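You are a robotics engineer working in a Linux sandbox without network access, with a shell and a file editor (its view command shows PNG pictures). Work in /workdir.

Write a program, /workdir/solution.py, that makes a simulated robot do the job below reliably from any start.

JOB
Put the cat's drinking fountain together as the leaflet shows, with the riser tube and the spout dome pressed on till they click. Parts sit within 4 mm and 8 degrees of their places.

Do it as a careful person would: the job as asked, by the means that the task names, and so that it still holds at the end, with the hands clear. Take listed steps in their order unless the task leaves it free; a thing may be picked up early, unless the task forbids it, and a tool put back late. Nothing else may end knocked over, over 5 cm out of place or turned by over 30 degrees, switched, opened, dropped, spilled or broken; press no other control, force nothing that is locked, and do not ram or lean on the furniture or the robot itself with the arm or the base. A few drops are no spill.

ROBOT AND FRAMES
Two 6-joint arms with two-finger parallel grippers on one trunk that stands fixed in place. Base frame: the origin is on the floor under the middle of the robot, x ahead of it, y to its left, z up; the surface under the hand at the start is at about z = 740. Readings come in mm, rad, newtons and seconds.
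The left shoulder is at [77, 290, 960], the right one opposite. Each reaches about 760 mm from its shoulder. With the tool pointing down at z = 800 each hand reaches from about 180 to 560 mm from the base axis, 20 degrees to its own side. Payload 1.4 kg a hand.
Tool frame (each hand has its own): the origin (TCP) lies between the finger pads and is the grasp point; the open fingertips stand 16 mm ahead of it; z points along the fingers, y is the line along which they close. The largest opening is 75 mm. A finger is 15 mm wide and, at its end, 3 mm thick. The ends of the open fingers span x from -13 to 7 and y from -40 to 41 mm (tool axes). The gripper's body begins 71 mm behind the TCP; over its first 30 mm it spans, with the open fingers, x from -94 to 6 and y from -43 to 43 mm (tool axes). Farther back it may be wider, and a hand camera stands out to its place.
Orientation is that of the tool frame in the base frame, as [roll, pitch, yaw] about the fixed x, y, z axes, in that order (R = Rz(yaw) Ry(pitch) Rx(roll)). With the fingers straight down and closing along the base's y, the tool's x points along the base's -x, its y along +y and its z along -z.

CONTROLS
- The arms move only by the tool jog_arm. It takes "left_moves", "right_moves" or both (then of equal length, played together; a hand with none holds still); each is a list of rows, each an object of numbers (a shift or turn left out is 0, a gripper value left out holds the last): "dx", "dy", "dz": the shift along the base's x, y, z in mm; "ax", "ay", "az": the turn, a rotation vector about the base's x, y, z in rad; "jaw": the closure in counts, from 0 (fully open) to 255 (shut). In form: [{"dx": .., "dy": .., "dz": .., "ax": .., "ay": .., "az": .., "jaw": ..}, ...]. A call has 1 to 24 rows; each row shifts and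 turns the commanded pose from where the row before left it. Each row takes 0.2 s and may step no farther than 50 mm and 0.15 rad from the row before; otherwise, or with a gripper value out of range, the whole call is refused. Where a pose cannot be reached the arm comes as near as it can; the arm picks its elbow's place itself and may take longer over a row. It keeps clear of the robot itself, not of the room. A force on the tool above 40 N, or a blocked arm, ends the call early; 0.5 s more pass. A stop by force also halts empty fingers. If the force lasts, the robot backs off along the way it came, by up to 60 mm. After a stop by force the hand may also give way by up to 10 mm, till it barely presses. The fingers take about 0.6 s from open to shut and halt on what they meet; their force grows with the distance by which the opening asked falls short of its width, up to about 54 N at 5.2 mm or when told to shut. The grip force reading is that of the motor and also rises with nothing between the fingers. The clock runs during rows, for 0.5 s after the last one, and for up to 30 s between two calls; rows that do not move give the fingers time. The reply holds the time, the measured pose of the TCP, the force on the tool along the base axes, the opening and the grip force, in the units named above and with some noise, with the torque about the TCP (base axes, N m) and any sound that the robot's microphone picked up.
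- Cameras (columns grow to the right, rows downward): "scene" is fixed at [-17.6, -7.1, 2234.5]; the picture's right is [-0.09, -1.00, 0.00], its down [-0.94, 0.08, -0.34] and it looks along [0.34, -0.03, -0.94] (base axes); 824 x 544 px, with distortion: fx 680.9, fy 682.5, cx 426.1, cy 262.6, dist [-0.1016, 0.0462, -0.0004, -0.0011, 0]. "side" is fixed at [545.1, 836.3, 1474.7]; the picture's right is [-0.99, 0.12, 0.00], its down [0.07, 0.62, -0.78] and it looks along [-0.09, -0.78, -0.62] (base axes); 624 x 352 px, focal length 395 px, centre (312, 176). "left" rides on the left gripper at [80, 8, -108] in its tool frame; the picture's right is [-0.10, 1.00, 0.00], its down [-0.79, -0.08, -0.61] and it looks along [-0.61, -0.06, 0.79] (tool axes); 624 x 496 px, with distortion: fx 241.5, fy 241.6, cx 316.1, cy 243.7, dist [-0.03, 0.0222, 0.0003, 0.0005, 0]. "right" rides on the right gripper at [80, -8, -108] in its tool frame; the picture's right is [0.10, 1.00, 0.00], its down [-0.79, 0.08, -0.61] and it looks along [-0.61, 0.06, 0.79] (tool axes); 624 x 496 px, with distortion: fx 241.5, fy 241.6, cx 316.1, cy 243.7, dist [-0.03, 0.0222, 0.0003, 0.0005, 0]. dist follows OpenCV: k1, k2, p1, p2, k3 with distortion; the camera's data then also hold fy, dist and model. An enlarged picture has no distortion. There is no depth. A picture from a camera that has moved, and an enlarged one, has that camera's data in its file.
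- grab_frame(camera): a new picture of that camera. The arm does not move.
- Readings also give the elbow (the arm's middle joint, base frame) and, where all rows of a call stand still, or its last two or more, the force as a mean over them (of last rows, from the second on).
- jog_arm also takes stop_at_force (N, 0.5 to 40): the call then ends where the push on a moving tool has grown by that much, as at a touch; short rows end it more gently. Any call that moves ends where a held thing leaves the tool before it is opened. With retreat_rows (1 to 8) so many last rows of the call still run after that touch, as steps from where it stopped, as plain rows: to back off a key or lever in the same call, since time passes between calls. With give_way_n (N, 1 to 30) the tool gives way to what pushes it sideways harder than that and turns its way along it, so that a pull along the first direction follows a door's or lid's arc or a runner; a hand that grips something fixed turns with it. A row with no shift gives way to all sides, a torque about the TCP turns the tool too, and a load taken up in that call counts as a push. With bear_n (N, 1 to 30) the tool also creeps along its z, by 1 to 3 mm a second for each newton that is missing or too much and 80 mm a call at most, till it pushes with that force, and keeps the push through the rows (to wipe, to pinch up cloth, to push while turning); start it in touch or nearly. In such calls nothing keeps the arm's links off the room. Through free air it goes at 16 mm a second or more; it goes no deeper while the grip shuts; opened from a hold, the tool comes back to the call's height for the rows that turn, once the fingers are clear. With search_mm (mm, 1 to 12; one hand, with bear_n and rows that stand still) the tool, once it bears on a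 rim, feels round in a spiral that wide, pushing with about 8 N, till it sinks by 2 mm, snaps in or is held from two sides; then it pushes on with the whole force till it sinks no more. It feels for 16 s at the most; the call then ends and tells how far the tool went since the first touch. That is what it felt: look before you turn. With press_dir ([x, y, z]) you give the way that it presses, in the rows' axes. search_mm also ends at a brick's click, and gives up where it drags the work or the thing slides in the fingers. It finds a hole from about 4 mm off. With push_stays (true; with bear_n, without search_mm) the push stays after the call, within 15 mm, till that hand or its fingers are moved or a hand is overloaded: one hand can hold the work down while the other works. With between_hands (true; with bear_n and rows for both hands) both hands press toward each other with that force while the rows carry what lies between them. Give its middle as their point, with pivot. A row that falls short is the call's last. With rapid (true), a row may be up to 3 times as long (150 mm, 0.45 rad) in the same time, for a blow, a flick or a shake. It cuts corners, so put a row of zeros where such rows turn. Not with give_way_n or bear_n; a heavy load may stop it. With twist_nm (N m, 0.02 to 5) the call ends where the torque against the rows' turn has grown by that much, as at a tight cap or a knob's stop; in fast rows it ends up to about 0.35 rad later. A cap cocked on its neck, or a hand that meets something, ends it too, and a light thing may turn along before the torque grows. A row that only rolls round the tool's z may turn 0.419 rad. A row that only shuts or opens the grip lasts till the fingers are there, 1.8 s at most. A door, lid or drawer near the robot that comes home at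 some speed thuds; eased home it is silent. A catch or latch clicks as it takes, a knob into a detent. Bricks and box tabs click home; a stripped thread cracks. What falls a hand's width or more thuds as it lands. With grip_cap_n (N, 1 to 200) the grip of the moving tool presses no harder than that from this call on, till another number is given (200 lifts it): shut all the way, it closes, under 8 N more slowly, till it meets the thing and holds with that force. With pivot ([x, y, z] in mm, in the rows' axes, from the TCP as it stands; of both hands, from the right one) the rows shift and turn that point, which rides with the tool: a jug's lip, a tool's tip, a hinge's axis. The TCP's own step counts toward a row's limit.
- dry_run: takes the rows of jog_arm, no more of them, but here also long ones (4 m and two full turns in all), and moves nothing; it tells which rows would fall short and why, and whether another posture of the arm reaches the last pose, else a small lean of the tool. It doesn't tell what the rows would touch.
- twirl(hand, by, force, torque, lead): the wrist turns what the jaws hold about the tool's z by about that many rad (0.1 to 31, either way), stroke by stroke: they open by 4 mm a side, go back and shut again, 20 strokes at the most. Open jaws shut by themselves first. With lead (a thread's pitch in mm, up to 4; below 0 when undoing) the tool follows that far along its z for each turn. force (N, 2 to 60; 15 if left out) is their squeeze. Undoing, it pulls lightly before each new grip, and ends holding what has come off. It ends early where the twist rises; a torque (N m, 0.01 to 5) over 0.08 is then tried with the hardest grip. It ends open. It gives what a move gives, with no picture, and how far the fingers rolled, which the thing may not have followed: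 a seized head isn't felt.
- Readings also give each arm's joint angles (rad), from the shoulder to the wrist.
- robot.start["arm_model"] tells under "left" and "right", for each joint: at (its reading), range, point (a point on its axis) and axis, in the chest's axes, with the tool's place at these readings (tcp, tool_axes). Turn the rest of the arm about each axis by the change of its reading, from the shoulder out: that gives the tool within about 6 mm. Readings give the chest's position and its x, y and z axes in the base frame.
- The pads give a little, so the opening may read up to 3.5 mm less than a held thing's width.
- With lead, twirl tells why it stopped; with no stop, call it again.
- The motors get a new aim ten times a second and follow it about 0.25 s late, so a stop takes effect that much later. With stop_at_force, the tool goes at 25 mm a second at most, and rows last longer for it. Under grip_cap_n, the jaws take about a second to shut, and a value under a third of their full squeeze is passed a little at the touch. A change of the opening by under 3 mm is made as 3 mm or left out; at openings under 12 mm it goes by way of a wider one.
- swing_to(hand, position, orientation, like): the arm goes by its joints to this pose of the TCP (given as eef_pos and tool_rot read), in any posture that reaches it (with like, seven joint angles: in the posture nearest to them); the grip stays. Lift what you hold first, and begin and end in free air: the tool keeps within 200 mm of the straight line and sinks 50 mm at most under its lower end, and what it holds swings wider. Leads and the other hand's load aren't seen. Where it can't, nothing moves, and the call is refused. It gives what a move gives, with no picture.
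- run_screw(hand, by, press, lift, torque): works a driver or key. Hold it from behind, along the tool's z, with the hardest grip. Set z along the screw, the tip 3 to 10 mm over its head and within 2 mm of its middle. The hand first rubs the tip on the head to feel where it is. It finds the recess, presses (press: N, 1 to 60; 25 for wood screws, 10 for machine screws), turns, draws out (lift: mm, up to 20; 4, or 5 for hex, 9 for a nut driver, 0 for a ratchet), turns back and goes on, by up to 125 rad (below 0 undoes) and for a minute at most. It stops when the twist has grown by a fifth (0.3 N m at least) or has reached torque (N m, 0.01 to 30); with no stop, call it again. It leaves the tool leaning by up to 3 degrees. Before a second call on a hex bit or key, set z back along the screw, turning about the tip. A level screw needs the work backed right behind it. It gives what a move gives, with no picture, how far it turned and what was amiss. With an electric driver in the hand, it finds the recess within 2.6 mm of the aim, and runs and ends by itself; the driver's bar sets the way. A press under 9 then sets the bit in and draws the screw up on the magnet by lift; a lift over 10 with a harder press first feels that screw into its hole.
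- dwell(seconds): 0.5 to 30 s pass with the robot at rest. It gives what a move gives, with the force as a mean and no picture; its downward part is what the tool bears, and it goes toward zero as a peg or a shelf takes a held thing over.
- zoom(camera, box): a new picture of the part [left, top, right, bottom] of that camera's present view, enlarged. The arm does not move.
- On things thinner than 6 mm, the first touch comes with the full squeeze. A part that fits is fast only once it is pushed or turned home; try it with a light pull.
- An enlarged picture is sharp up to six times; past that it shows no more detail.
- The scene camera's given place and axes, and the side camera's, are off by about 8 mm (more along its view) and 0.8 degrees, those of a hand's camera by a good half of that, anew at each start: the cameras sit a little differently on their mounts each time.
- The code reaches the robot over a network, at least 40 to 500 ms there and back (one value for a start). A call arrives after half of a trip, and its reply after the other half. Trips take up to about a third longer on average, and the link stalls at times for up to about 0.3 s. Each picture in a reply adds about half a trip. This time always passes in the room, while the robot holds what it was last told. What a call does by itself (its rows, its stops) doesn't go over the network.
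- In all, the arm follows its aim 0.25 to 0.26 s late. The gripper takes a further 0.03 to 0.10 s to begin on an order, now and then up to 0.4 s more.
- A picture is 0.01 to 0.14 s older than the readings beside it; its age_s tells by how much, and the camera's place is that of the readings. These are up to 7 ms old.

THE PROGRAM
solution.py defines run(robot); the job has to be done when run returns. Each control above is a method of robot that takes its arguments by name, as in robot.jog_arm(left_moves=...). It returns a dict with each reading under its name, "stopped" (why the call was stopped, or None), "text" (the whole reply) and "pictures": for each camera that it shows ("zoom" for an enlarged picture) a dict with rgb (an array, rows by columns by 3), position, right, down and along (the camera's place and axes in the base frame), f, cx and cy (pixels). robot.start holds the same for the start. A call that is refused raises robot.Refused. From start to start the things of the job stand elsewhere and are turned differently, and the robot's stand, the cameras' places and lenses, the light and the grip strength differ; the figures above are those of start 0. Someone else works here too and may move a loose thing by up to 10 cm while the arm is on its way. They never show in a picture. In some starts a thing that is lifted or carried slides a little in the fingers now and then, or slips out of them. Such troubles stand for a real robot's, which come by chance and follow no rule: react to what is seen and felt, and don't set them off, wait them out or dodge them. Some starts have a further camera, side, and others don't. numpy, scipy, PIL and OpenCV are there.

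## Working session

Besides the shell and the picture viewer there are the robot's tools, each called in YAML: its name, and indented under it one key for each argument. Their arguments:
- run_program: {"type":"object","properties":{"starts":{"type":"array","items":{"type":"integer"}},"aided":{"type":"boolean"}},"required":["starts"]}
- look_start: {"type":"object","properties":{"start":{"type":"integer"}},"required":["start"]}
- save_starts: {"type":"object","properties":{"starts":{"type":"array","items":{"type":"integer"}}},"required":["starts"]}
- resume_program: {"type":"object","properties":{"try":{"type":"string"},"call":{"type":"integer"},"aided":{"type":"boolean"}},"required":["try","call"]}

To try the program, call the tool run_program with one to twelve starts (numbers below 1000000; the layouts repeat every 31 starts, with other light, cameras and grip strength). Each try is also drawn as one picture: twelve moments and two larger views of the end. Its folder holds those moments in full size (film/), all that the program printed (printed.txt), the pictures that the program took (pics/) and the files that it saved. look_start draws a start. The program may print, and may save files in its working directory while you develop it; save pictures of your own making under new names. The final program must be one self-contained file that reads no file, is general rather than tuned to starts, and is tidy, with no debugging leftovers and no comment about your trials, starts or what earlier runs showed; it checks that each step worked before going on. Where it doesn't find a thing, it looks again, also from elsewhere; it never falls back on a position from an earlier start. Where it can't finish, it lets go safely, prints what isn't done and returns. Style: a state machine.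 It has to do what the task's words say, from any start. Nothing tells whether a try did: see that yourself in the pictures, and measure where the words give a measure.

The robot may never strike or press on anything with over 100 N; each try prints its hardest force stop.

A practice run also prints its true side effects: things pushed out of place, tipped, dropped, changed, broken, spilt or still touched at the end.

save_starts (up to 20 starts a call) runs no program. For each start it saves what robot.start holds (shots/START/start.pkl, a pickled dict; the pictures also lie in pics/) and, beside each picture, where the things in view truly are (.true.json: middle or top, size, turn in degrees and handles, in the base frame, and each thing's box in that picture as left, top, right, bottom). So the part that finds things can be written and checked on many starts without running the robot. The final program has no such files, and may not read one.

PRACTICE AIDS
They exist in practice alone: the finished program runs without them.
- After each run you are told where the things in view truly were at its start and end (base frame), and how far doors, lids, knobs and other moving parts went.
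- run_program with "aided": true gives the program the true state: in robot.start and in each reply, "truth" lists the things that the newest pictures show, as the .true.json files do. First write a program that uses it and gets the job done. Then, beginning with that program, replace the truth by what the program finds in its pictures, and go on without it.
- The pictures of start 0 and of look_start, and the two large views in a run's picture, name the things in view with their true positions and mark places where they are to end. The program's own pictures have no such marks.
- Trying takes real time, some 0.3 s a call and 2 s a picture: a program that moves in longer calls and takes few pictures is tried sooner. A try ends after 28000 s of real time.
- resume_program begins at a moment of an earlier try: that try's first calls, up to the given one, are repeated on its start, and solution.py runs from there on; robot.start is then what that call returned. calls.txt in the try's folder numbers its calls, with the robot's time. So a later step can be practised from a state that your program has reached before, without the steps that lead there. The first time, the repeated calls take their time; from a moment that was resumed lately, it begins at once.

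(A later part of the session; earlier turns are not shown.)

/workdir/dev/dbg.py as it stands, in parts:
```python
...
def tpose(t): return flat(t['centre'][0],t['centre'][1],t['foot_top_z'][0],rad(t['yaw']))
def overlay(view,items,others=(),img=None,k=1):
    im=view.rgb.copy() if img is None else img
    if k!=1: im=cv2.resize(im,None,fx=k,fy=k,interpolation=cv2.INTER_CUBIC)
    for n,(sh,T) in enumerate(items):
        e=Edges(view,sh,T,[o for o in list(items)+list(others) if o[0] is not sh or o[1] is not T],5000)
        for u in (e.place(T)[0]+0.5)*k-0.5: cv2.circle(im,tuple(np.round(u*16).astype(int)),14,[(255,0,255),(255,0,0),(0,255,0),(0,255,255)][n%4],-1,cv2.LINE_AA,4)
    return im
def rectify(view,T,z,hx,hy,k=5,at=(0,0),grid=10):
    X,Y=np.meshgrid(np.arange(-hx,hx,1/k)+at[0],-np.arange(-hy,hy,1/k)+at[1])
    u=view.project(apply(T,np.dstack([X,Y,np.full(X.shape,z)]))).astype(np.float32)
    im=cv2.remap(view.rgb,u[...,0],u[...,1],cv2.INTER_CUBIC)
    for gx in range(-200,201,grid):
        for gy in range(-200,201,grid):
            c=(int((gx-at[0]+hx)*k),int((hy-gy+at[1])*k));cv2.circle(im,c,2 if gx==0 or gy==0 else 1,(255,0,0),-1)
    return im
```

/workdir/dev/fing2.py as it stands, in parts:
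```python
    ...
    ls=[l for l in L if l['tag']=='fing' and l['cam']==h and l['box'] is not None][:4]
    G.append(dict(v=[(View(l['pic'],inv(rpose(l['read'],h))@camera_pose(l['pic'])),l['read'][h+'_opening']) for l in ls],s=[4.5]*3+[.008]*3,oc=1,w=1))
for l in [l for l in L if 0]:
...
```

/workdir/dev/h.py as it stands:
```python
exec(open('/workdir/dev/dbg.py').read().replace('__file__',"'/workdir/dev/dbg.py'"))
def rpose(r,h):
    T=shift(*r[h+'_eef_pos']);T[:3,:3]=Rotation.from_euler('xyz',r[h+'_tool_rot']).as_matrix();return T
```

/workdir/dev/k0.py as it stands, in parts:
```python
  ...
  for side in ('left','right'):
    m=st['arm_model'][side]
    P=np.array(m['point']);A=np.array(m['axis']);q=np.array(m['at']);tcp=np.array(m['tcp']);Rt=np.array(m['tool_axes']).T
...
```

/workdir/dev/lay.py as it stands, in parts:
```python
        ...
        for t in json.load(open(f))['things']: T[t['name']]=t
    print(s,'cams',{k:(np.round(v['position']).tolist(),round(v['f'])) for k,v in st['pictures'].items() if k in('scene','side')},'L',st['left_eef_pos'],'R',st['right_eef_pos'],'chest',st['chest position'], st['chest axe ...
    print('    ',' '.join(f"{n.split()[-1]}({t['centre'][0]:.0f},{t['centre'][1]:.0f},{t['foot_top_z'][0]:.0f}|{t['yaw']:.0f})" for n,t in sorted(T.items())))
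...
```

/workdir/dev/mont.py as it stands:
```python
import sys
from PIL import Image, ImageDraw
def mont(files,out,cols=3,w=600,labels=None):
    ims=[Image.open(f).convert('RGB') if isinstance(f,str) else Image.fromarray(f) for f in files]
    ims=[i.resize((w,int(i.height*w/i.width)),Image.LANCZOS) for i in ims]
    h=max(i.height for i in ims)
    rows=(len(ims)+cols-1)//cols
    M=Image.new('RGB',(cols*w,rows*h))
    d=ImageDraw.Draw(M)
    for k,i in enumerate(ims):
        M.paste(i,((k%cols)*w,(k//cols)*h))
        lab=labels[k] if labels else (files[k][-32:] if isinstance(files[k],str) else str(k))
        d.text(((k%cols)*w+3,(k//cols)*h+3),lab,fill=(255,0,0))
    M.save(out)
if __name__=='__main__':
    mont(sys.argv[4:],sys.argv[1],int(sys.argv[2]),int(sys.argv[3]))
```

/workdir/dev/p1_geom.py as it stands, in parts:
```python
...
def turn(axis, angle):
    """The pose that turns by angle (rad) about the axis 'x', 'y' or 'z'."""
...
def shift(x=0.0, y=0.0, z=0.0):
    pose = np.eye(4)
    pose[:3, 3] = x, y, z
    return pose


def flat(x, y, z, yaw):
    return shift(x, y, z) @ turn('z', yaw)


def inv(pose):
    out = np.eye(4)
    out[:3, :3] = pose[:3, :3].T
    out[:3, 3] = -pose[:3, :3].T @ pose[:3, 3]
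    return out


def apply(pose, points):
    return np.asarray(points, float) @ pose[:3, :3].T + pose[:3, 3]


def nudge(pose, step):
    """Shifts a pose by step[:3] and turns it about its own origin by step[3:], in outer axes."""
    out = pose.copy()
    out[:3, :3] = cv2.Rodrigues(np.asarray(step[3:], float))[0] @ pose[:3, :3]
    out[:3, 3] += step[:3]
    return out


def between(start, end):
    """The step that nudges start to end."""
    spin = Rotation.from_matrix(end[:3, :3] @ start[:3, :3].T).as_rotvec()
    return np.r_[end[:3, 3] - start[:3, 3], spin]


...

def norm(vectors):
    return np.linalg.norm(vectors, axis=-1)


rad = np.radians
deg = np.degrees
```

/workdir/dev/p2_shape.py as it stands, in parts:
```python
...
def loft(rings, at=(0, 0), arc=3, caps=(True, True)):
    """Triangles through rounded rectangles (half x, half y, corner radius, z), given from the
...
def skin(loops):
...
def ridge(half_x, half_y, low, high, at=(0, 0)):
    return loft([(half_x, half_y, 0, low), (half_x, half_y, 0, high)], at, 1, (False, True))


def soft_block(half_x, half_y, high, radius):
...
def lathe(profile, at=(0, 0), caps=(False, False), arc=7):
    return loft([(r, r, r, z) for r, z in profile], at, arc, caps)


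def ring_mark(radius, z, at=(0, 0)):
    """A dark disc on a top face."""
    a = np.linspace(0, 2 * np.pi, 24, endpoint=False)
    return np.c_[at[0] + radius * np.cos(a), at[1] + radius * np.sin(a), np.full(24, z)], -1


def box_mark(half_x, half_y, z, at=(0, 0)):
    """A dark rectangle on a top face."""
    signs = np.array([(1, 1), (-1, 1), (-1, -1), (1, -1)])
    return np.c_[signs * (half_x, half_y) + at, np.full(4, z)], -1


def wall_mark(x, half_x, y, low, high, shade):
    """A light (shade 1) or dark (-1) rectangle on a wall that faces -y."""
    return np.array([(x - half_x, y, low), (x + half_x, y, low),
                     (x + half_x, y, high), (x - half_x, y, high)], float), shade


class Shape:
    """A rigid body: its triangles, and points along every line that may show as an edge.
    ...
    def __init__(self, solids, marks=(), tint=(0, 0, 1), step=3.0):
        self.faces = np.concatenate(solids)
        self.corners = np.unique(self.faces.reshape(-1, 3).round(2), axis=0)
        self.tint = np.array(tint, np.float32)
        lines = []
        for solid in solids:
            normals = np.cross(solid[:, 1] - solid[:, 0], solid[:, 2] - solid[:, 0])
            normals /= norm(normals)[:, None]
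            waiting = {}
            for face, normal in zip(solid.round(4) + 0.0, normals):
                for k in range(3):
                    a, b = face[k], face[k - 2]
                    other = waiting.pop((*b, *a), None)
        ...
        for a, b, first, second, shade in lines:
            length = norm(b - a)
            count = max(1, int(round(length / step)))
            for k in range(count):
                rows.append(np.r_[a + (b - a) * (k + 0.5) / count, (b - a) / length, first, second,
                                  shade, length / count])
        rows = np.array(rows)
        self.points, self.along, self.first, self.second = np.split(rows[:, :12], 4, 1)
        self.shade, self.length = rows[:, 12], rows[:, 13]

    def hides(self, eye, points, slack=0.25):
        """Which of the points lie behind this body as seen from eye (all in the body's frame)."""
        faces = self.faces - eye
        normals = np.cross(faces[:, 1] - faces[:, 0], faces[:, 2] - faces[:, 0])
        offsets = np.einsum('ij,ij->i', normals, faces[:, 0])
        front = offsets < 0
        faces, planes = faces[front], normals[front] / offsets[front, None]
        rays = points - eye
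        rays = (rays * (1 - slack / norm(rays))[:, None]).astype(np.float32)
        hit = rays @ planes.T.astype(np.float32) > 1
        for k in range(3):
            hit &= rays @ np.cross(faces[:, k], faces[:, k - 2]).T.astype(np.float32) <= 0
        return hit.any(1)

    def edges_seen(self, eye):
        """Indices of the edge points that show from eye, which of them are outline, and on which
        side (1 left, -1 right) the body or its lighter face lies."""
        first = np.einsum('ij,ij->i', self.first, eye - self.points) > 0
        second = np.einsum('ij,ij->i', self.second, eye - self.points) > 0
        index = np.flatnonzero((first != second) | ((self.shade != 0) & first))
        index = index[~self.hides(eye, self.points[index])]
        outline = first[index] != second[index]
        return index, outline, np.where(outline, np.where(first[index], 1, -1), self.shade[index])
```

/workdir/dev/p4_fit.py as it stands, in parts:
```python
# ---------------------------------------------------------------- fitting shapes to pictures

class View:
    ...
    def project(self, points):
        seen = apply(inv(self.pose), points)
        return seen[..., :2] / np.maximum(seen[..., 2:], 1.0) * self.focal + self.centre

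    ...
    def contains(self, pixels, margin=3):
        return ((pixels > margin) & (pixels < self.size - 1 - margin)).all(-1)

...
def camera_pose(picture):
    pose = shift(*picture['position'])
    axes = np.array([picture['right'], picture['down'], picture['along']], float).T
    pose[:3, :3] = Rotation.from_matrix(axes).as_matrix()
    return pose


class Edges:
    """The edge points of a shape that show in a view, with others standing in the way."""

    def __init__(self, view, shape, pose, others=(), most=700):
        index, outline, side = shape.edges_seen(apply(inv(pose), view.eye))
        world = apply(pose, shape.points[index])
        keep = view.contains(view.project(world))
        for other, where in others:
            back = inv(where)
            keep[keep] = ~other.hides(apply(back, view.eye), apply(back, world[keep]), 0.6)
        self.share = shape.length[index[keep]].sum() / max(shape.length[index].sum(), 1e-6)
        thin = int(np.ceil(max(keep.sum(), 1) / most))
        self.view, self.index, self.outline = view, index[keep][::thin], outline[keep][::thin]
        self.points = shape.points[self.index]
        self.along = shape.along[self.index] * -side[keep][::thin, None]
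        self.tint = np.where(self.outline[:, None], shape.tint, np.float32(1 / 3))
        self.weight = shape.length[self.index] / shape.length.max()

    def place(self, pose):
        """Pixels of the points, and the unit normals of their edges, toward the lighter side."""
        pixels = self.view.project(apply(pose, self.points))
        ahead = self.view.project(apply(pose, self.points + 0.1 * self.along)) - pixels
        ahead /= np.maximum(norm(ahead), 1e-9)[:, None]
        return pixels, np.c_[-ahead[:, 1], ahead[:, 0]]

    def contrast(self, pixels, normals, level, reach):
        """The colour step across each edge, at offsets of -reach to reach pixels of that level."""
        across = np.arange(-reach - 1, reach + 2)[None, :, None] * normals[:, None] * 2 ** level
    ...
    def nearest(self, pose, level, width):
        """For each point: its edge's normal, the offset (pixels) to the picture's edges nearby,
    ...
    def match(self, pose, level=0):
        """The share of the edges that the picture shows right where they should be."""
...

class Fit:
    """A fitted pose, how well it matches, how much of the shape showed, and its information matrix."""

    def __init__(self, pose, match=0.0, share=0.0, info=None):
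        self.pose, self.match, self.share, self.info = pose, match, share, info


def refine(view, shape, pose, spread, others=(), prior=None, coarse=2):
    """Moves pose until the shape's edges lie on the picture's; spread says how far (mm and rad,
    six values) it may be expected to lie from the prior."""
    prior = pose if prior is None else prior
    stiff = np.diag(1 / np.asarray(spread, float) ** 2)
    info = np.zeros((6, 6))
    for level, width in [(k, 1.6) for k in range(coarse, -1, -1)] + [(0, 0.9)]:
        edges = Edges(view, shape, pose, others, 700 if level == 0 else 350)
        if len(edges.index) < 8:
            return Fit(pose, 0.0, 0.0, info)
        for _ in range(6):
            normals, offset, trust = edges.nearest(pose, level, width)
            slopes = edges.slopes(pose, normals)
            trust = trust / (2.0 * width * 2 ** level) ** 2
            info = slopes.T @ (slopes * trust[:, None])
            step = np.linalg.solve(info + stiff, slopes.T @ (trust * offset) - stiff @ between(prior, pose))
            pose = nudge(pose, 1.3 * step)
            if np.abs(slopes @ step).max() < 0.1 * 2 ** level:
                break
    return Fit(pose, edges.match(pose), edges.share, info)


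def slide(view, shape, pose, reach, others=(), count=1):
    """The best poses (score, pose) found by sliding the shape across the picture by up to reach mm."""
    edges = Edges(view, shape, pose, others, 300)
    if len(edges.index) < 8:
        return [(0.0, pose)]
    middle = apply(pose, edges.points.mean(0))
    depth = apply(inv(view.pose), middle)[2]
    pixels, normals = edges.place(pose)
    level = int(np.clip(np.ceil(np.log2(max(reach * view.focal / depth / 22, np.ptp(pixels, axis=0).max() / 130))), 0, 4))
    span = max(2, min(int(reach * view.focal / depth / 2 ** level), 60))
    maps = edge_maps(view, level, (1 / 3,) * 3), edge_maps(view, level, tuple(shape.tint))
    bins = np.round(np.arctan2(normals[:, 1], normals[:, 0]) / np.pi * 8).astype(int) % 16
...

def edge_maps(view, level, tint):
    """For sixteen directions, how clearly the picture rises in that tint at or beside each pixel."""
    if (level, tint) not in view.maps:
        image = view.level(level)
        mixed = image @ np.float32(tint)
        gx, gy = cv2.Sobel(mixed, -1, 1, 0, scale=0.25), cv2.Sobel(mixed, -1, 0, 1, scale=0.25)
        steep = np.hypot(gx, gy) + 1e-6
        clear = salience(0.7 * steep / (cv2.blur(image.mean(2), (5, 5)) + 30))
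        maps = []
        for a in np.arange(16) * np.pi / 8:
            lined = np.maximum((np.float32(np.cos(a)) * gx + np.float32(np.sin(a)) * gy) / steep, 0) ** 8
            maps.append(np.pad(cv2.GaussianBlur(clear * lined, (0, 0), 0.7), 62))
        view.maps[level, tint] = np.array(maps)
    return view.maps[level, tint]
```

View /tmp/a.png

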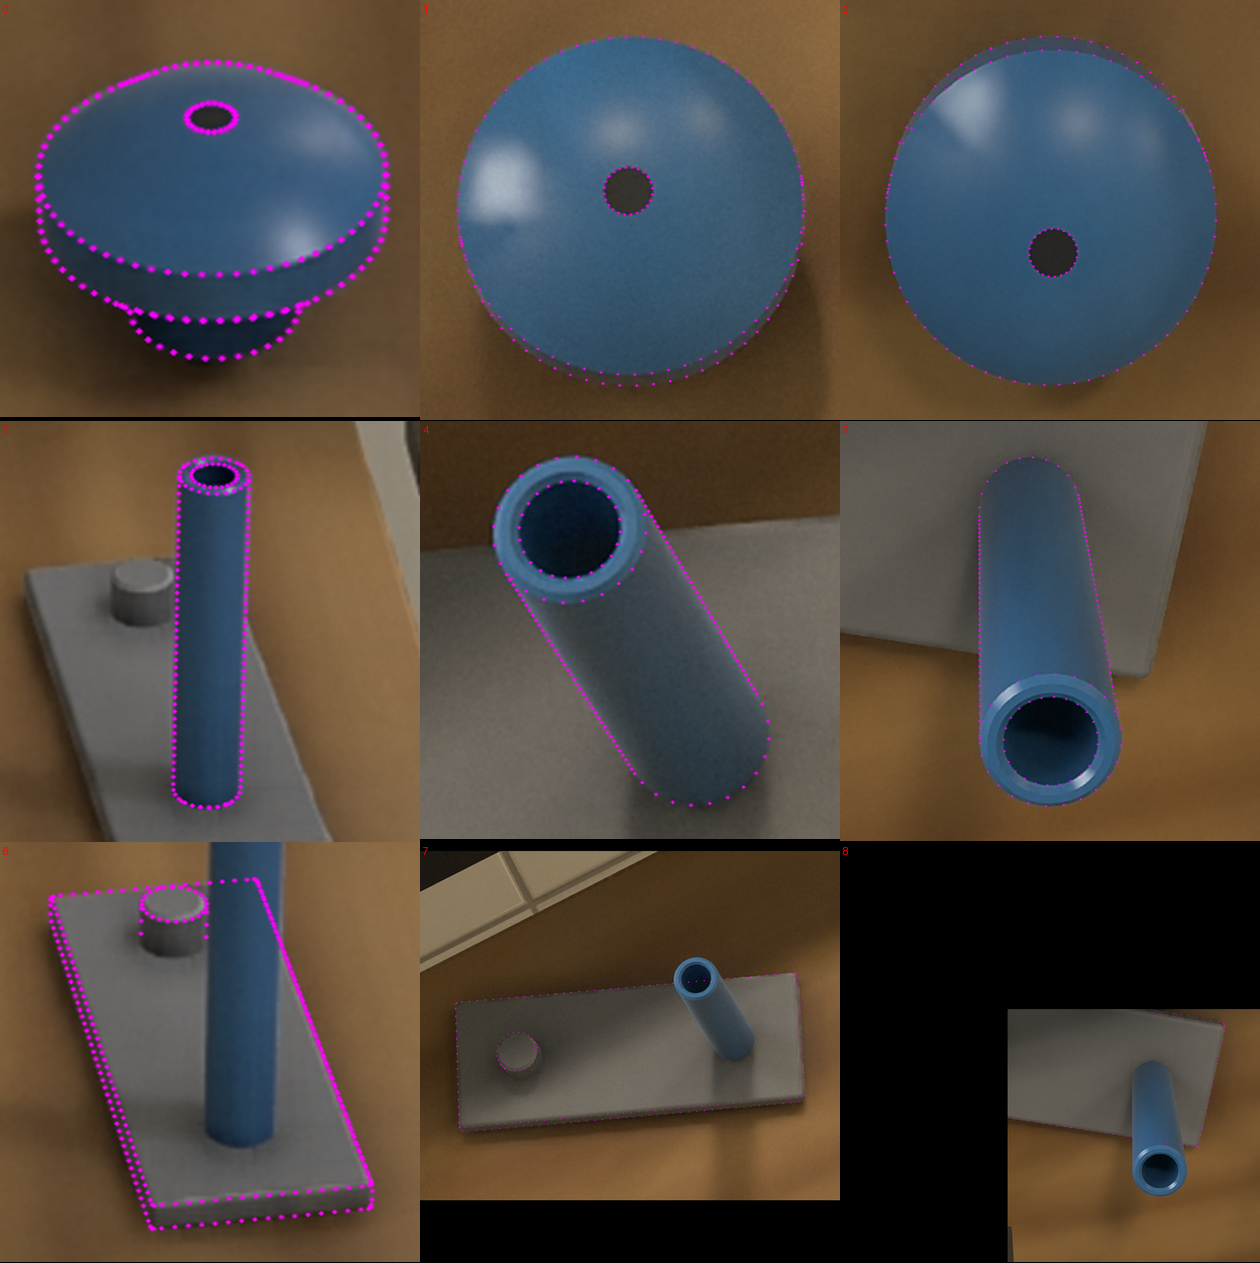

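```bash
cd /workdir; python - <<'EOF'
s=open('dev/p2_shape.py').read()
s=s.replace("        self.tint = np.array(tint, np.float32)\n","")
a=s.index("        self.shade, self.length = rows")
s=s[:a]+'''        self.shade, self.length = rows[:, 12], rows[:, 13]
        self.tint = np.tile(np.float32(tint), (len(rows), 1))

    @staticmethod
    def join(members):
        """One body made of several (shape, pose)."""
        whole = object.__new__(Shape)
        for key in ('faces', 'corners', 'points'):
            setattr(whole, key, np.concatenate([apply(pose, getattr(shape, key)) for shape, pose in members]))
        for key in ('along', 'first', 'second'):
            setattr(whole, key, np.concatenate([getattr(shape, key) @ pose[:3, :3].T for shape, pose in members]))
        for key in ('shade', 'length', 'tint'):
            setattr(whole, key, np.concatenate([getattr(shape, key) for shape, _ in members]))
        return whole

    def edges_seen(self, eye):
        """Indices of the edge points that show from eye, which of them are outline, and on which
        side (1 left, -1 right) the body or its lighter face lies."""
        first = np.einsum('ij,ij->i', self.first, eye - self.points) > 0
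        second = np.einsum('ij,ij->i', self.second, eye - self.points) > 0
        index = np.flatnonzero((first != second) | ((self.shade != 0) & first))
        index = index[~hidden(self.faces, eye, self.points[index], 0.25)]
        outline = first[index] != second[index]
        return index, outline, np.where(outline, np.where(first[index], 1, -1), self.shade[index])


def hidden(faces, eye, points, slack):
    """Which of the points lie more than slack behind one of the triangles, as seen from eye."""
    faces = faces - eye
    normals = np.cross(faces[:, 1] - faces[:, 0], faces[:, 2] - faces[:, 0])
    offsets = np.einsum('ij,ij->i', normals, faces[:, 0])
    front = offsets < 0
    faces, planes = faces[front], normals[front] / offsets[front, None]
    rays = points - eye
    rays = (rays * (1 - slack / norm(rays))[:, None]).astype(np.float32)
    hit = rays @ planes.T.astype(np.float32) > 1
    for k in range(3):
        hit &= rays @ np.cross(faces[:, k], faces[:, k - 2]).T.astype(np.float32) <= 0
    return hit.any(1)


'''
open('dev/p2_shape.py','w').write(s)
EOF
cat > dev/p3_parts.py <<'EOF'
# ---------------------------------------------------------------- the parts
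# Each frame has its origin in the middle of the underside; +y points to the riser's side.

TABLE = 740.0
AXIS_Y = 36.0
GREY, DARK, BLUE = (0, 0, 1), (-0.7, -0.3, 0), (-0.7, 0, 0.7)


def tray(half_x, half_y, radius, low, high, wall, floor, closed=True):
    return loft([(half_x, half_y, radius, low), (half_x, half_y, radius, high),
                 (half_x - wall, half_y - wall, radius - wall, high),
                 (half_x - wall, half_y - wall, radius - wall, floor)], arc=5, caps=(closed, True))


def collar(radius, low, high):
    return lathe([(radius, low), (radius, high), (8.8, high), (8.8, low)], (0, AXIS_Y))


def make_shapes():
    tank = [tray(85, 75, 7, 0, 85, 2.4, 3)]
    tank += [ridge(1.3, 35, 3, 11.3, (s * 24.4, 14.75)) for s in (-1, 1)]
    tank += [ridge(24, 1.3, 3, 11.3, (0, y)) for y in (-18.85, 7.75, 48.35)]
    tank += [ridge(3.7, 2.7, 3, 52.5, (s * 79.3, t * 50.3)) for s in (-1, 1) for t in (-1, 1)]
    deck = [tray(80.5, 70.5, 5, 0, 9, 3, 3), collar(14, 3, 24)]
    deck += [ridge(37.2, 1.3, 3, 8.3, (0, -28 + s * 25.2)) for s in (-1, 1)]
    deck += [ridge(1.3, 15.1, 3, 8.3, (s * 47.2, -28)) for s in (-1, 1)]
    dome = lathe([(12.3, 0), (12.3, 16), (25, 16.01), (25, 24.8), (16, 31.5), (6, 34)], caps=(True, True), arc=9)
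    return {
        'tank': Shape(tank),
        'pump': Shape([soft_block(22, 18, 34, 1.7), lathe([(5, 34), (5, 43.6), (4, 46)], (0, 8), (False, True))],
                      [wall_mark(k * 5.05, 1.3, -18, 10, 27, 1) for k in range(-3, 4)], DARK, 2.0),
        'foam': Shape([soft_block(22, 11, 30, 1.5)], (), (0.3, 0.6, -0.7), 2.0),
        'cover': Shape([loft([(29, 38, 1.2, 0), (29, 38, 1.2, 40)])], [ring_mark(8.75, 40, (0, 21.25))],
                       (-0.7, 0.7, 0.2), 2.0),
        'riser': Shape([lathe([(5.3, 0), (8, 0), (8, 85), (5.3, 85), (5.3, 0.01)])], (), BLUE, 2.0),
        'deck': Shape(deck),
        'filter': Shape([soft_block(45, 23, 18, 1.0)],
                        [box_mark(12.5, 17.9, 18.5, (k * 28, 0)) for k in (-1, 0, 1)], GREY, 2.0),
        'plate': Shape([tray(85, 75, 8, 6, 16, 3, 9, False), collar(16, 9, 27)],
                       [box_mark(1.5, 15, 9.2, (k * 8.75, -40)) for k in range(-4, 5)]),
        'dome': Shape([dome], [ring_mark(3.5, 34)], BLUE, 2.0),
        'stand': Shape([soft_block(65, 25, 8, 1.2), lathe([(7.6, 8), (7.6, 18)], (40, 0), (False, True))],
                       (), (-0.3, 0, 0.7)),
    }


SHAPES = make_shapes()

# The leaflet's steps, each with its part's place in the tank's frame.
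PLACES = {'pump': shift(0, 28, 3), 'foam': shift(0, -5.5, 3), 'cover': shift(0, 14.75, 3),
          'riser': shift(0, AXIS_Y, 37), 'deck': shift(0, 0, 52.5), 'filter': shift(0, -28, 55.5),
          'plate': shift(0, 0, 79), 'dome': shift(0, AXIS_Y, 108)}

# ---------------------------------------------------------------- the hand
# Cross-sections of a finger in the tool's frame: z, x from, x to, y from, y to.
FINGER = np.array([(-62, -92, 7.7, 2.5, 24), (-54, -80, 7.7, 2.2, 22.6), (-40, -56, 7, 1.4, 17.8),
                   (-20, -37.2, 7.4, 1.1, 8.3), (0, -19.3, 5.2, 0, 5.4), (10, -11.2, 6, 0, 3.3),
                   (16, -5.6, 5, 0, 2.6)])
TIP = 16.0
WIDEST = 75.0


def finger_solids(opening, fat=0.0):
    solids = []
    for side in (1, -1):
        loops = []
        for z, x0, x1, y0, y1 in FINGER:
            x0, x1, y0, y1 = x0 - fat, x1 + fat, y0 + opening / 2 - fat, y1 + opening / 2 + fat
            loop = np.array([(x1, y0, z), (x1, y1, z), (x0, y1 - 0.1 * (y1 - y0), z), (x0, y0, z)])
            loops.append(((loop + (0, 0, fat)) * (1, side, 1))[::side])
        solids.append(skin([np.tile(loops[0].mean(0), (4, 1)), *loops, np.tile(loops[-1].mean(0), (4, 1))]))
    return solids


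HAND_BODY = loft([(53, 70, 0, -100), (53, 70, 0, -57)], (-43, 0), 1)


def hand_faces(opening):
    return np.concatenate([*finger_solids(opening, 0.9), HAND_BODY])


EOF
python - <<'EOF'
s=open('/workdir/dev/p4_fit.py').read()
a=s.index('class Edges');b=s.index('    def place(')
s=s[:a]+'''class Edges:
    """The edge points of a shape that show in a view, with the triangles of screen in the way."""

    def __init__(self, view, shape, pose, screen=None, most=700):
        index, outline, side = shape.edges_seen(apply(inv(pose), view.eye))
        world = apply(pose, shape.points[index])
        keep = view.contains(view.project(world))
        if screen is not None:
            keep[keep] = ~hidden(screen, view.eye, world[keep], 0.6)
        self.share = shape.length[index[keep]].sum() / max(shape.length[index].sum(), 1e-6)
        keep = np.flatnonzero(keep)
        if len(keep) > most:
            keep = keep[np.linspace(0, len(keep) - 1, most).astype(int)]
        self.view, self.index, self.outline = view, index[keep], outline[keep]
        self.points = shape.points[self.index]
        self.along = shape.along[self.index] * -side[keep, None]
        self.tint = np.where(self.outline[:, None], shape.tint[self.index], np.float32(1 / 3))
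        self.weight = np.minimum(shape.length[self.index] / 2.5, 1)

'''+s[b:]
a=s.index('class Fit');b=s.index('def edge_maps')
s=s[:a]+'''class Fit:
    """A fitted pose, how well it matches, how much of the shape showed, and its information matrix."""

    def __init__(self, pose, match=0.0, share=0.0, info=np.zeros((6, 6))):
        self.pose, self.match, self.share, self.info = pose, match, share, info


def spread(mm, degrees):
    """A covariance of a pose from standard deviations, one or three for shift and for turn."""
    return np.diag(np.r_[np.broadcast_to(mm, 3), np.broadcast_to(rad(degrees), 3)] ** 2)


def refine(view, shape, pose, cov, screen=None, prior=None, coarse=2):
    """Moves pose until the shape's edges lie on the picture's, held to the prior by cov."""
    prior = pose if prior is None else prior
    stiff = np.linalg.inv(cov)
    seen_from = None
    for level, width in [(k, 1.6) for k in range(coarse, -1, -1)] + [(0, 0.9)]:
        eye = apply(inv(pose), view.eye)
        if seen_from is None or norm(eye - seen_from) > 0.01 * norm(eye):
            edges, seen_from = Edges(view, shape, pose, screen, 600), eye
        if len(edges.index) < 8:
            return Fit(pose)
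        for _ in range(6):
            normals, offset, trust = edges.nearest(pose, level, width)
            slopes = edges.slopes(pose, normals)
            trust = trust / (2.0 * width * 2 ** level) ** 2
            info = slopes.T @ (slopes * trust[:, None])
            step = np.linalg.solve(info + stiff, slopes.T @ (trust * offset) - stiff @ between(prior, pose))
            pose = nudge(pose, 1.3 * step)
            if np.abs(slopes @ step).max() < 0.1 * 2 ** level:
                break
    return Fit(pose, edges.match(pose), edges.share, info)


def slide(view, shape, pose, reach, screen=None, count=1):
    """The best poses (score, pose) found by sliding the shape across the picture by up to reach mm."""
    edges = Edges(view, shape, pose, screen, 250)
    if len(edges.index) < 8:
        return []
    scale = view.focal / apply(inv(view.pose) @ pose, edges.points.mean(0))[2]
    pixels, normals = edges.place(pose)
    size = np.ptp(pixels, axis=0).max()
    level = int(np.clip(np.ceil(np.log2(max(min(reach * scale / 25, size / 40), size / 150))), 0, 4))
    span = int(np.clip(reach * scale / 2 ** level, 2, MAP_BORDER - 2))
    bins = np.round(np.arctan2(normals[:, 1], normals[:, 0]) / np.pi * 8).astype(int) % 16
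    cells = np.round(pixels / 2 ** level).astype(int) + MAP_BORDER
    score = np.zeros((2 * span + 1, 2 * span + 1), np.float32)
    for (u, v), k, tint, weight in zip(cells, bins, edges.tint.tolist(), edges.weight):
        score += weight * edge_maps(view, level, tuple(tint))[k, v - span:v + span + 1, u - span:u + span + 1]
    score /= edges.weight.sum()
    crests = np.argwhere(score >= cv2.dilate(score, np.ones((5, 5))))
    crests = crests[np.argsort(-score[tuple(crests.T)])[:count]]
    moves = (crests[:, ::-1] - span) * 2 ** level / scale @ view.pose[:3, :2].T
    return [(float(score[v, u]), shift(*move) @ pose) for (v, u), move in zip(crests, moves)]


def locate(view, shape, prior, cov, screen=None):
    """The best fit of a shape that is expected at prior, give or take cov."""
    stiff = np.linalg.inv(cov)
    reach = 3 * np.sqrt(np.linalg.eigvalsh(cov[:3, :3])[-1])
    fits = [refine(view, shape, prior, cov, screen, prior, coarse) for coarse in (1, 2)]
    if reach > 4:
        found = slide(view, shape, prior, reach, screen, 3)
        fits += [refine(view, shape, pose, cov, screen, prior) for score, pose in found
                 if score > 0.75 * found[0][0]]

    def merit(fit):
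        off = between(prior, fit.pose)
        return fit.match - 0.002 * (off @ stiff @ off)

    return max(fits, key=merit)


MAP_BORDER = 80


'''+s[b:]
s=s.replace("0.7), 62))","0.7), MAP_BORDER))")
open('/workdir/dev/p4_fit.py','w').write(s)
s=open('/workdir/dev/dbg.py').read()
a=s.index('def overlay');b=s.index('def rectify')
s=s[:a]+'''def overlay(view,items,screen=None,img=None,k=1):
    im=view.rgb.copy() if img is None else img
    if k!=1: im=cv2.resize(im,None,fx=k,fy=k,interpolation=cv2.INTER_CUBIC)
    for n,(sh,T) in enumerate(items):
        sc=[apply(o[1],o[0].faces) for m,o in enumerate(items) if m!=n]+([screen] if screen is not None else [])
        e=Edges(view,sh,T,np.concatenate(sc) if sc else None,5000)
        for u in (e.place(T)[0]+0.5)*k-0.5: cv2.circle(im,tuple(np.round(u*16).astype(int)),14,[(255,0,255),(255,0,0),(0,255,0),(0,255,255)][n%4],-1,cv2.LINE_AA,4)
    return im
'''+s[b:]
open('/workdir/dev/dbg.py','w').write(s)
EOF
cat > dev/p5_arm.py <<'EOF'
# ---------------------------------------------------------------- the arms

UPPER, FORE, FORE_BEND, WRIST = 264.0, np.hypot(60, 245), np.arctan2(60, 245), 74.0
WRIST_TO_TCP = np.array([44.0, 0.0, 166.3])
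JOINT_LOW = np.array([-2.0, -1.53, FORE_BEND + 0.12, -1.53, -1.53, -2.055])
JOINT_HIGH = np.array([2.0, 2.05, 3.05, 1.53, 1.53, 2.055])
JOINT_PLAY = np.array([0.0045, 0.014, 0.008, 0.0085, 0.0095, 0.0075])


def forward(root, q):
    fore, hand = q[1] + q[2] - FORE_BEND, q[1] + q[2] + q[3]
    out = 20 + UPPER * np.sin(q[1]) + FORE * np.sin(fore) + WRIST * np.sin(hand)
    up = UPPER * np.cos(q[1]) + FORE * np.cos(fore) + WRIST * np.cos(hand)
    return (flat(*root, q[0]) @ shift(out, 0, up) @ turn('y', hand) @ turn('x', q[4]) @ turn('z', q[5])
            @ shift(*WRIST_TO_TCP))


def inverse(root, poses):
    """Joint angles for any array of tool poses; an arm that falls short is given as straight."""
    axes = poses[..., :3, :3]
    wrist = poses[..., :3, 3] - axes @ WRIST_TO_TCP - root
    swing = np.arctan2(wrist[..., 1], wrist[..., 0])
    c, s = np.cos(swing)[..., None], np.sin(swing)[..., None]
    ahead, aside = c * axes[..., 0, :] + s * axes[..., 1, :], c * axes[..., 1, :] - s * axes[..., 0, :]
    hand = np.arctan2(ahead[..., 2], axes[..., 2, 2]) % (2 * np.pi)
    out = np.hypot(wrist[..., 0], wrist[..., 1]) - 20 - WRIST * np.sin(hand)
    up = wrist[..., 2] - WRIST * np.cos(hand)
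    bend = np.arccos(np.clip((out ** 2 + up ** 2 - UPPER ** 2 - FORE ** 2) / (2 * UPPER * FORE), -1, 1))
    upper = np.arctan2(out, up) - np.arctan2(FORE * np.sin(bend), UPPER + FORE * np.cos(bend))
    return np.stack([swing, upper, bend + FORE_BEND, hand - upper - bend - FORE_BEND,
                     -np.arcsin(np.clip(aside[..., 2], -1, 1)), np.arctan2(aside[..., 0], aside[..., 1])], -1)


def joint_room(q):
    """How far (rad) the nearest joint is from its end."""
    return np.minimum(q - JOINT_LOW, JOINT_HIGH - q).min(-1)


def pointing(yaw, tilt=0.0):
    """The tool pointing down with its body toward yaw, the fingers swung that way by tilt."""
    return turn('z', yaw) @ turn('y', np.pi - tilt)


class Arm:
    """One arm. Poses given to it and by it are true ones: the readings put right by the error
    that the hand camera has shown. Commands make up for the play that friction gives each joint."""

    def __init__(self, robot, side):
        self.robot, self.side = robot, side
        self.sign = 1 if side == 'left' else -1
        self.root = np.array(robot.start['arm_model'][side]['point'][0], float) * (1, 1, 0)
        self.root += robot.start['chest position']
        self.error = np.zeros(6)
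        self.sag = np.zeros(6)
        self.way = np.zeros(6)
        self.travel = 0.0
        self.held, self.grip, self.grip_cov = None, None, None
        self.q = None
        self.note(robot.start)
        self.aim = self.read
        self.lens = robot.start['pictures'][side]
        self.stated_mount = inv(self.read) @ camera_pose(self.lens)
        self.mount = self.stated_mount

    def note(self, reply):
        read = shift(*reply[self.side + '_eef_pos'])
        read[:3, :3] = Rotation.from_euler('xyz', reply[self.side + '_tool_rot']).as_matrix()
        self.set_reading(read)
        self.opening = reply[self.side + '_opening']
        self.force = np.array(reply[self.side + '_wrist_force'])
        self.reply = reply

    def set_reading(self, read):
        q = inverse(self.root, read)
        if self.q is not None:
            self.travel += norm((q - self.q) * (400, 400, 300, 240, 170, 80))
        self.read, self.q = read, q

    def error_axes(self, swing):
        return np.kron(np.eye(2), turn('z', swing)[:3, :3])

    @property
    def pose(self):
        return nudge(self.read, self.error_axes(self.q[0]) @ self.error)

    def joints(self, poses):
        """The joint readings at which the tool truly stands at these poses."""
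        wrist = poses[..., :3, 3] - poses[..., :3, :3] @ WRIST_TO_TCP - self.root
        swing = np.arctan2(wrist[..., 1], wrist[..., 0])
        around = Rotation.from_rotvec(swing.reshape(-1, 1) * (0, 0, 1)).as_matrix().reshape(*swing.shape, 3, 3)
        undo = cv2.Rodrigues(-self.error[3:])[0]
        read = poses.copy()
        read[..., :3, :3] = around @ undo @ np.swapaxes(around, -1, -2) @ poses[..., :3, :3]
        read[..., :3, 3] -= around @ self.error[:3]
        return inverse(self.root, read)

    def send(self, aims, jaw=None, rest=0, **options):
        """Commands these poses, a row or more each. Returns why the arm stopped early, if it did."""
        rows, last = [], self.aim
        for aim in aims:
            step = between(last, aim)
            count = int(max(norm(step[:3]) / 48, norm(step[3:]) / 0.145)) + 1
            rows += [dict(zip(('dx', 'dy', 'dz', 'ax', 'ay', 'az'), (step / count).tolist()))] * count
            last = aim
        rows += [{'dx': 0.0}] * max(rest, not rows)
        if jaw is not None:
            rows[0] = dict(rows[0], jaw=int(round(np.clip(255 * (1 - jaw / WIDEST), 0, 255))))
        for first in range(0, len(rows), 24):
            self.note(self.robot.jog_arm(**{self.side + '_moves': rows[first:first + 24]}, **options))
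            if self.reply['stopped']:
                self.aim, self.way = self.read, np.zeros(6)
                return self.reply['stopped']
        self.aim = last
        return None

    def follow(self, path, **options):
        """Moves through a list of joint readings, one row each."""
        aims, last, way, before = [], self.q, self.way.copy(), self.q
        for q in path:
            moving = np.abs(q - last) > 0.002
            way = np.where(moving, np.sign(q - last), way)
            last = np.where(moving, q, last)
            aims.append(forward(self.root, np.clip(q + self.sag + way * JOINT_PLAY, JOINT_LOW - 0.004, JOINT_HIGH + 0.004)))
        stopped = self.send(aims, **options)
        if not stopped:
            self.way = way
            lag = inverse(self.root, self.aim) - self.q - way * JOINT_PLAY
            slid = np.abs(self.q - before) > 0.012
            self.sag += 0.6 * slid * (np.clip(lag, -0.05, 0.05) - self.sag)
        return stopped

    def line(self, target, pace):
        """Joint readings along the straight way to a true pose, gently begun and ended."""
        start = self.pose
        step = between(start, target)
        count = int(max(norm(step[:3]) / pace, norm(step[3:]) / (0.004 * pace)) * 1.25) + 1
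        return self.joints(np.array([nudge(start, step * k) for k in eased(count)]))

    def move(self, target, pace=20.0, **options):
        return self.follow(self.line(target, pace), **options)

    def slopes(self, point):
        """How a point (tool's frame) and the tool's turn answer to each joint."""
        here = forward(self.root, self.q) @ shift(*point)
        return np.array([between(here, forward(self.root, self.q + 1e-4 * unit) @ shift(*point))
                         for unit in np.eye(6)]).T / 1e-4

    def miss(self, target, point):
        return between(self.pose @ shift(*point), target @ shift(*point))

    def settle(self, target, point=(0, 0, TIP), within=(0.4, 0.4, 1.0, 0.7, 0.7, 0.5), tries=6):
        """Small corrections until that point of the tool is at its target within (mm, degrees)."""
        allowed = np.array(within) * (1, 1, 1, *rad([1, 1, 1]))
        for _ in range(tries):
            miss = self.miss(target, point)
            if (np.abs(miss) < allowed).all():
                return True
            if self.creep(miss, point, allowed):
                break
        return bool((np.abs(self.miss(target, point)) < allowed).all())

    def creep(self, miss, point, allowed):
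        """One small correction, made with the joints that answer most finely."""
        slopes = self.slopes(point) / allowed[:, None]
        reluctance = np.diag(1 / np.array([0.006, 0.004, 0.004, 0.012, 0.012, 0.02]) ** 2)
        need = np.linalg.solve(slopes.T @ slopes + reluctance / max(1, norm(miss / allowed) / 2) ** 2,
                               slopes.T @ (miss / allowed))
        need *= norm(slopes * need, axis=0) > 0.25
        way = np.where(need != 0, np.sign(need), self.way)
        lead = inverse(self.root, self.aim) - self.q
        turning = (way != self.way) & (need != 0)
        wanted = self.sag + 0.6 * way * JOINT_PLAY
        lead = np.where(turning & ((wanted - lead) * way > 0), wanted, lead)
        self.way = way
        return self.send([forward(self.root, self.q + lead + need)])


def eased(count):
    """Fractions of a way, one a row, that start and end slowly."""
    speed = np.minimum(np.minimum(np.arange(1, count + 1), np.arange(count, 0, -1)), 2.5)
    return np.cumsum(speed) / speed.sum()


EOF
sed -i 's/def norm(vectors):/def norm(vectors, axis=-1):/; s/np.linalg.norm(vectors, axis=-1)/np.linalg.norm(vectors, axis=axis)/' dev/p1_geom.py
cat > solution.py <<'EOF'
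exec(open('/workdir/dev/h.py').read())
import time
def run(robot):
    rng=np.random.default_rng(0);t0=time.time()
    for side,c in(('left',(430,100,900)),('right',(400,-150,900))):
        a=Arm(robot,side);pt=(0,0,35)
        for k in range(6):
            T=shift(*(c+rng.uniform(-30,30,3)))@pointing(rng.uniform(-1.2,1.2)+(-.5 if side=='left' else .4),0.2)
            a.move(T);out=[]
            for i in range(5):
                m=a.miss(T,pt);out.append('%.1f/%.1f/%.1f'%(norm(m[:2]),m[2],deg(norm(m[3:]))))
                a.settle(T,pt,(.3,.3,1,.7,.7,.5),1)
            m=a.miss(T,pt);print(side,' '.join(out),'->',m[:3],deg(m[3:]),'sag',1000*a.sag)
            out=[]
            for i in range(8):
                T=shift(0,0,-2.5)@T
                a.creep(a.miss(T,pt),pt,np.array([.3,.3,1,.012,.012,.009]));m=a.miss(T,pt);out.append('%.1f/%.1f'%(norm(m[:2]),m[2]))
            print('   down',' '.join(out))
        a.move(shift(300,a.sign*300,950)@pointing(0))
    print(time.time()-t0)
EOF
```

```text
(no output)
```

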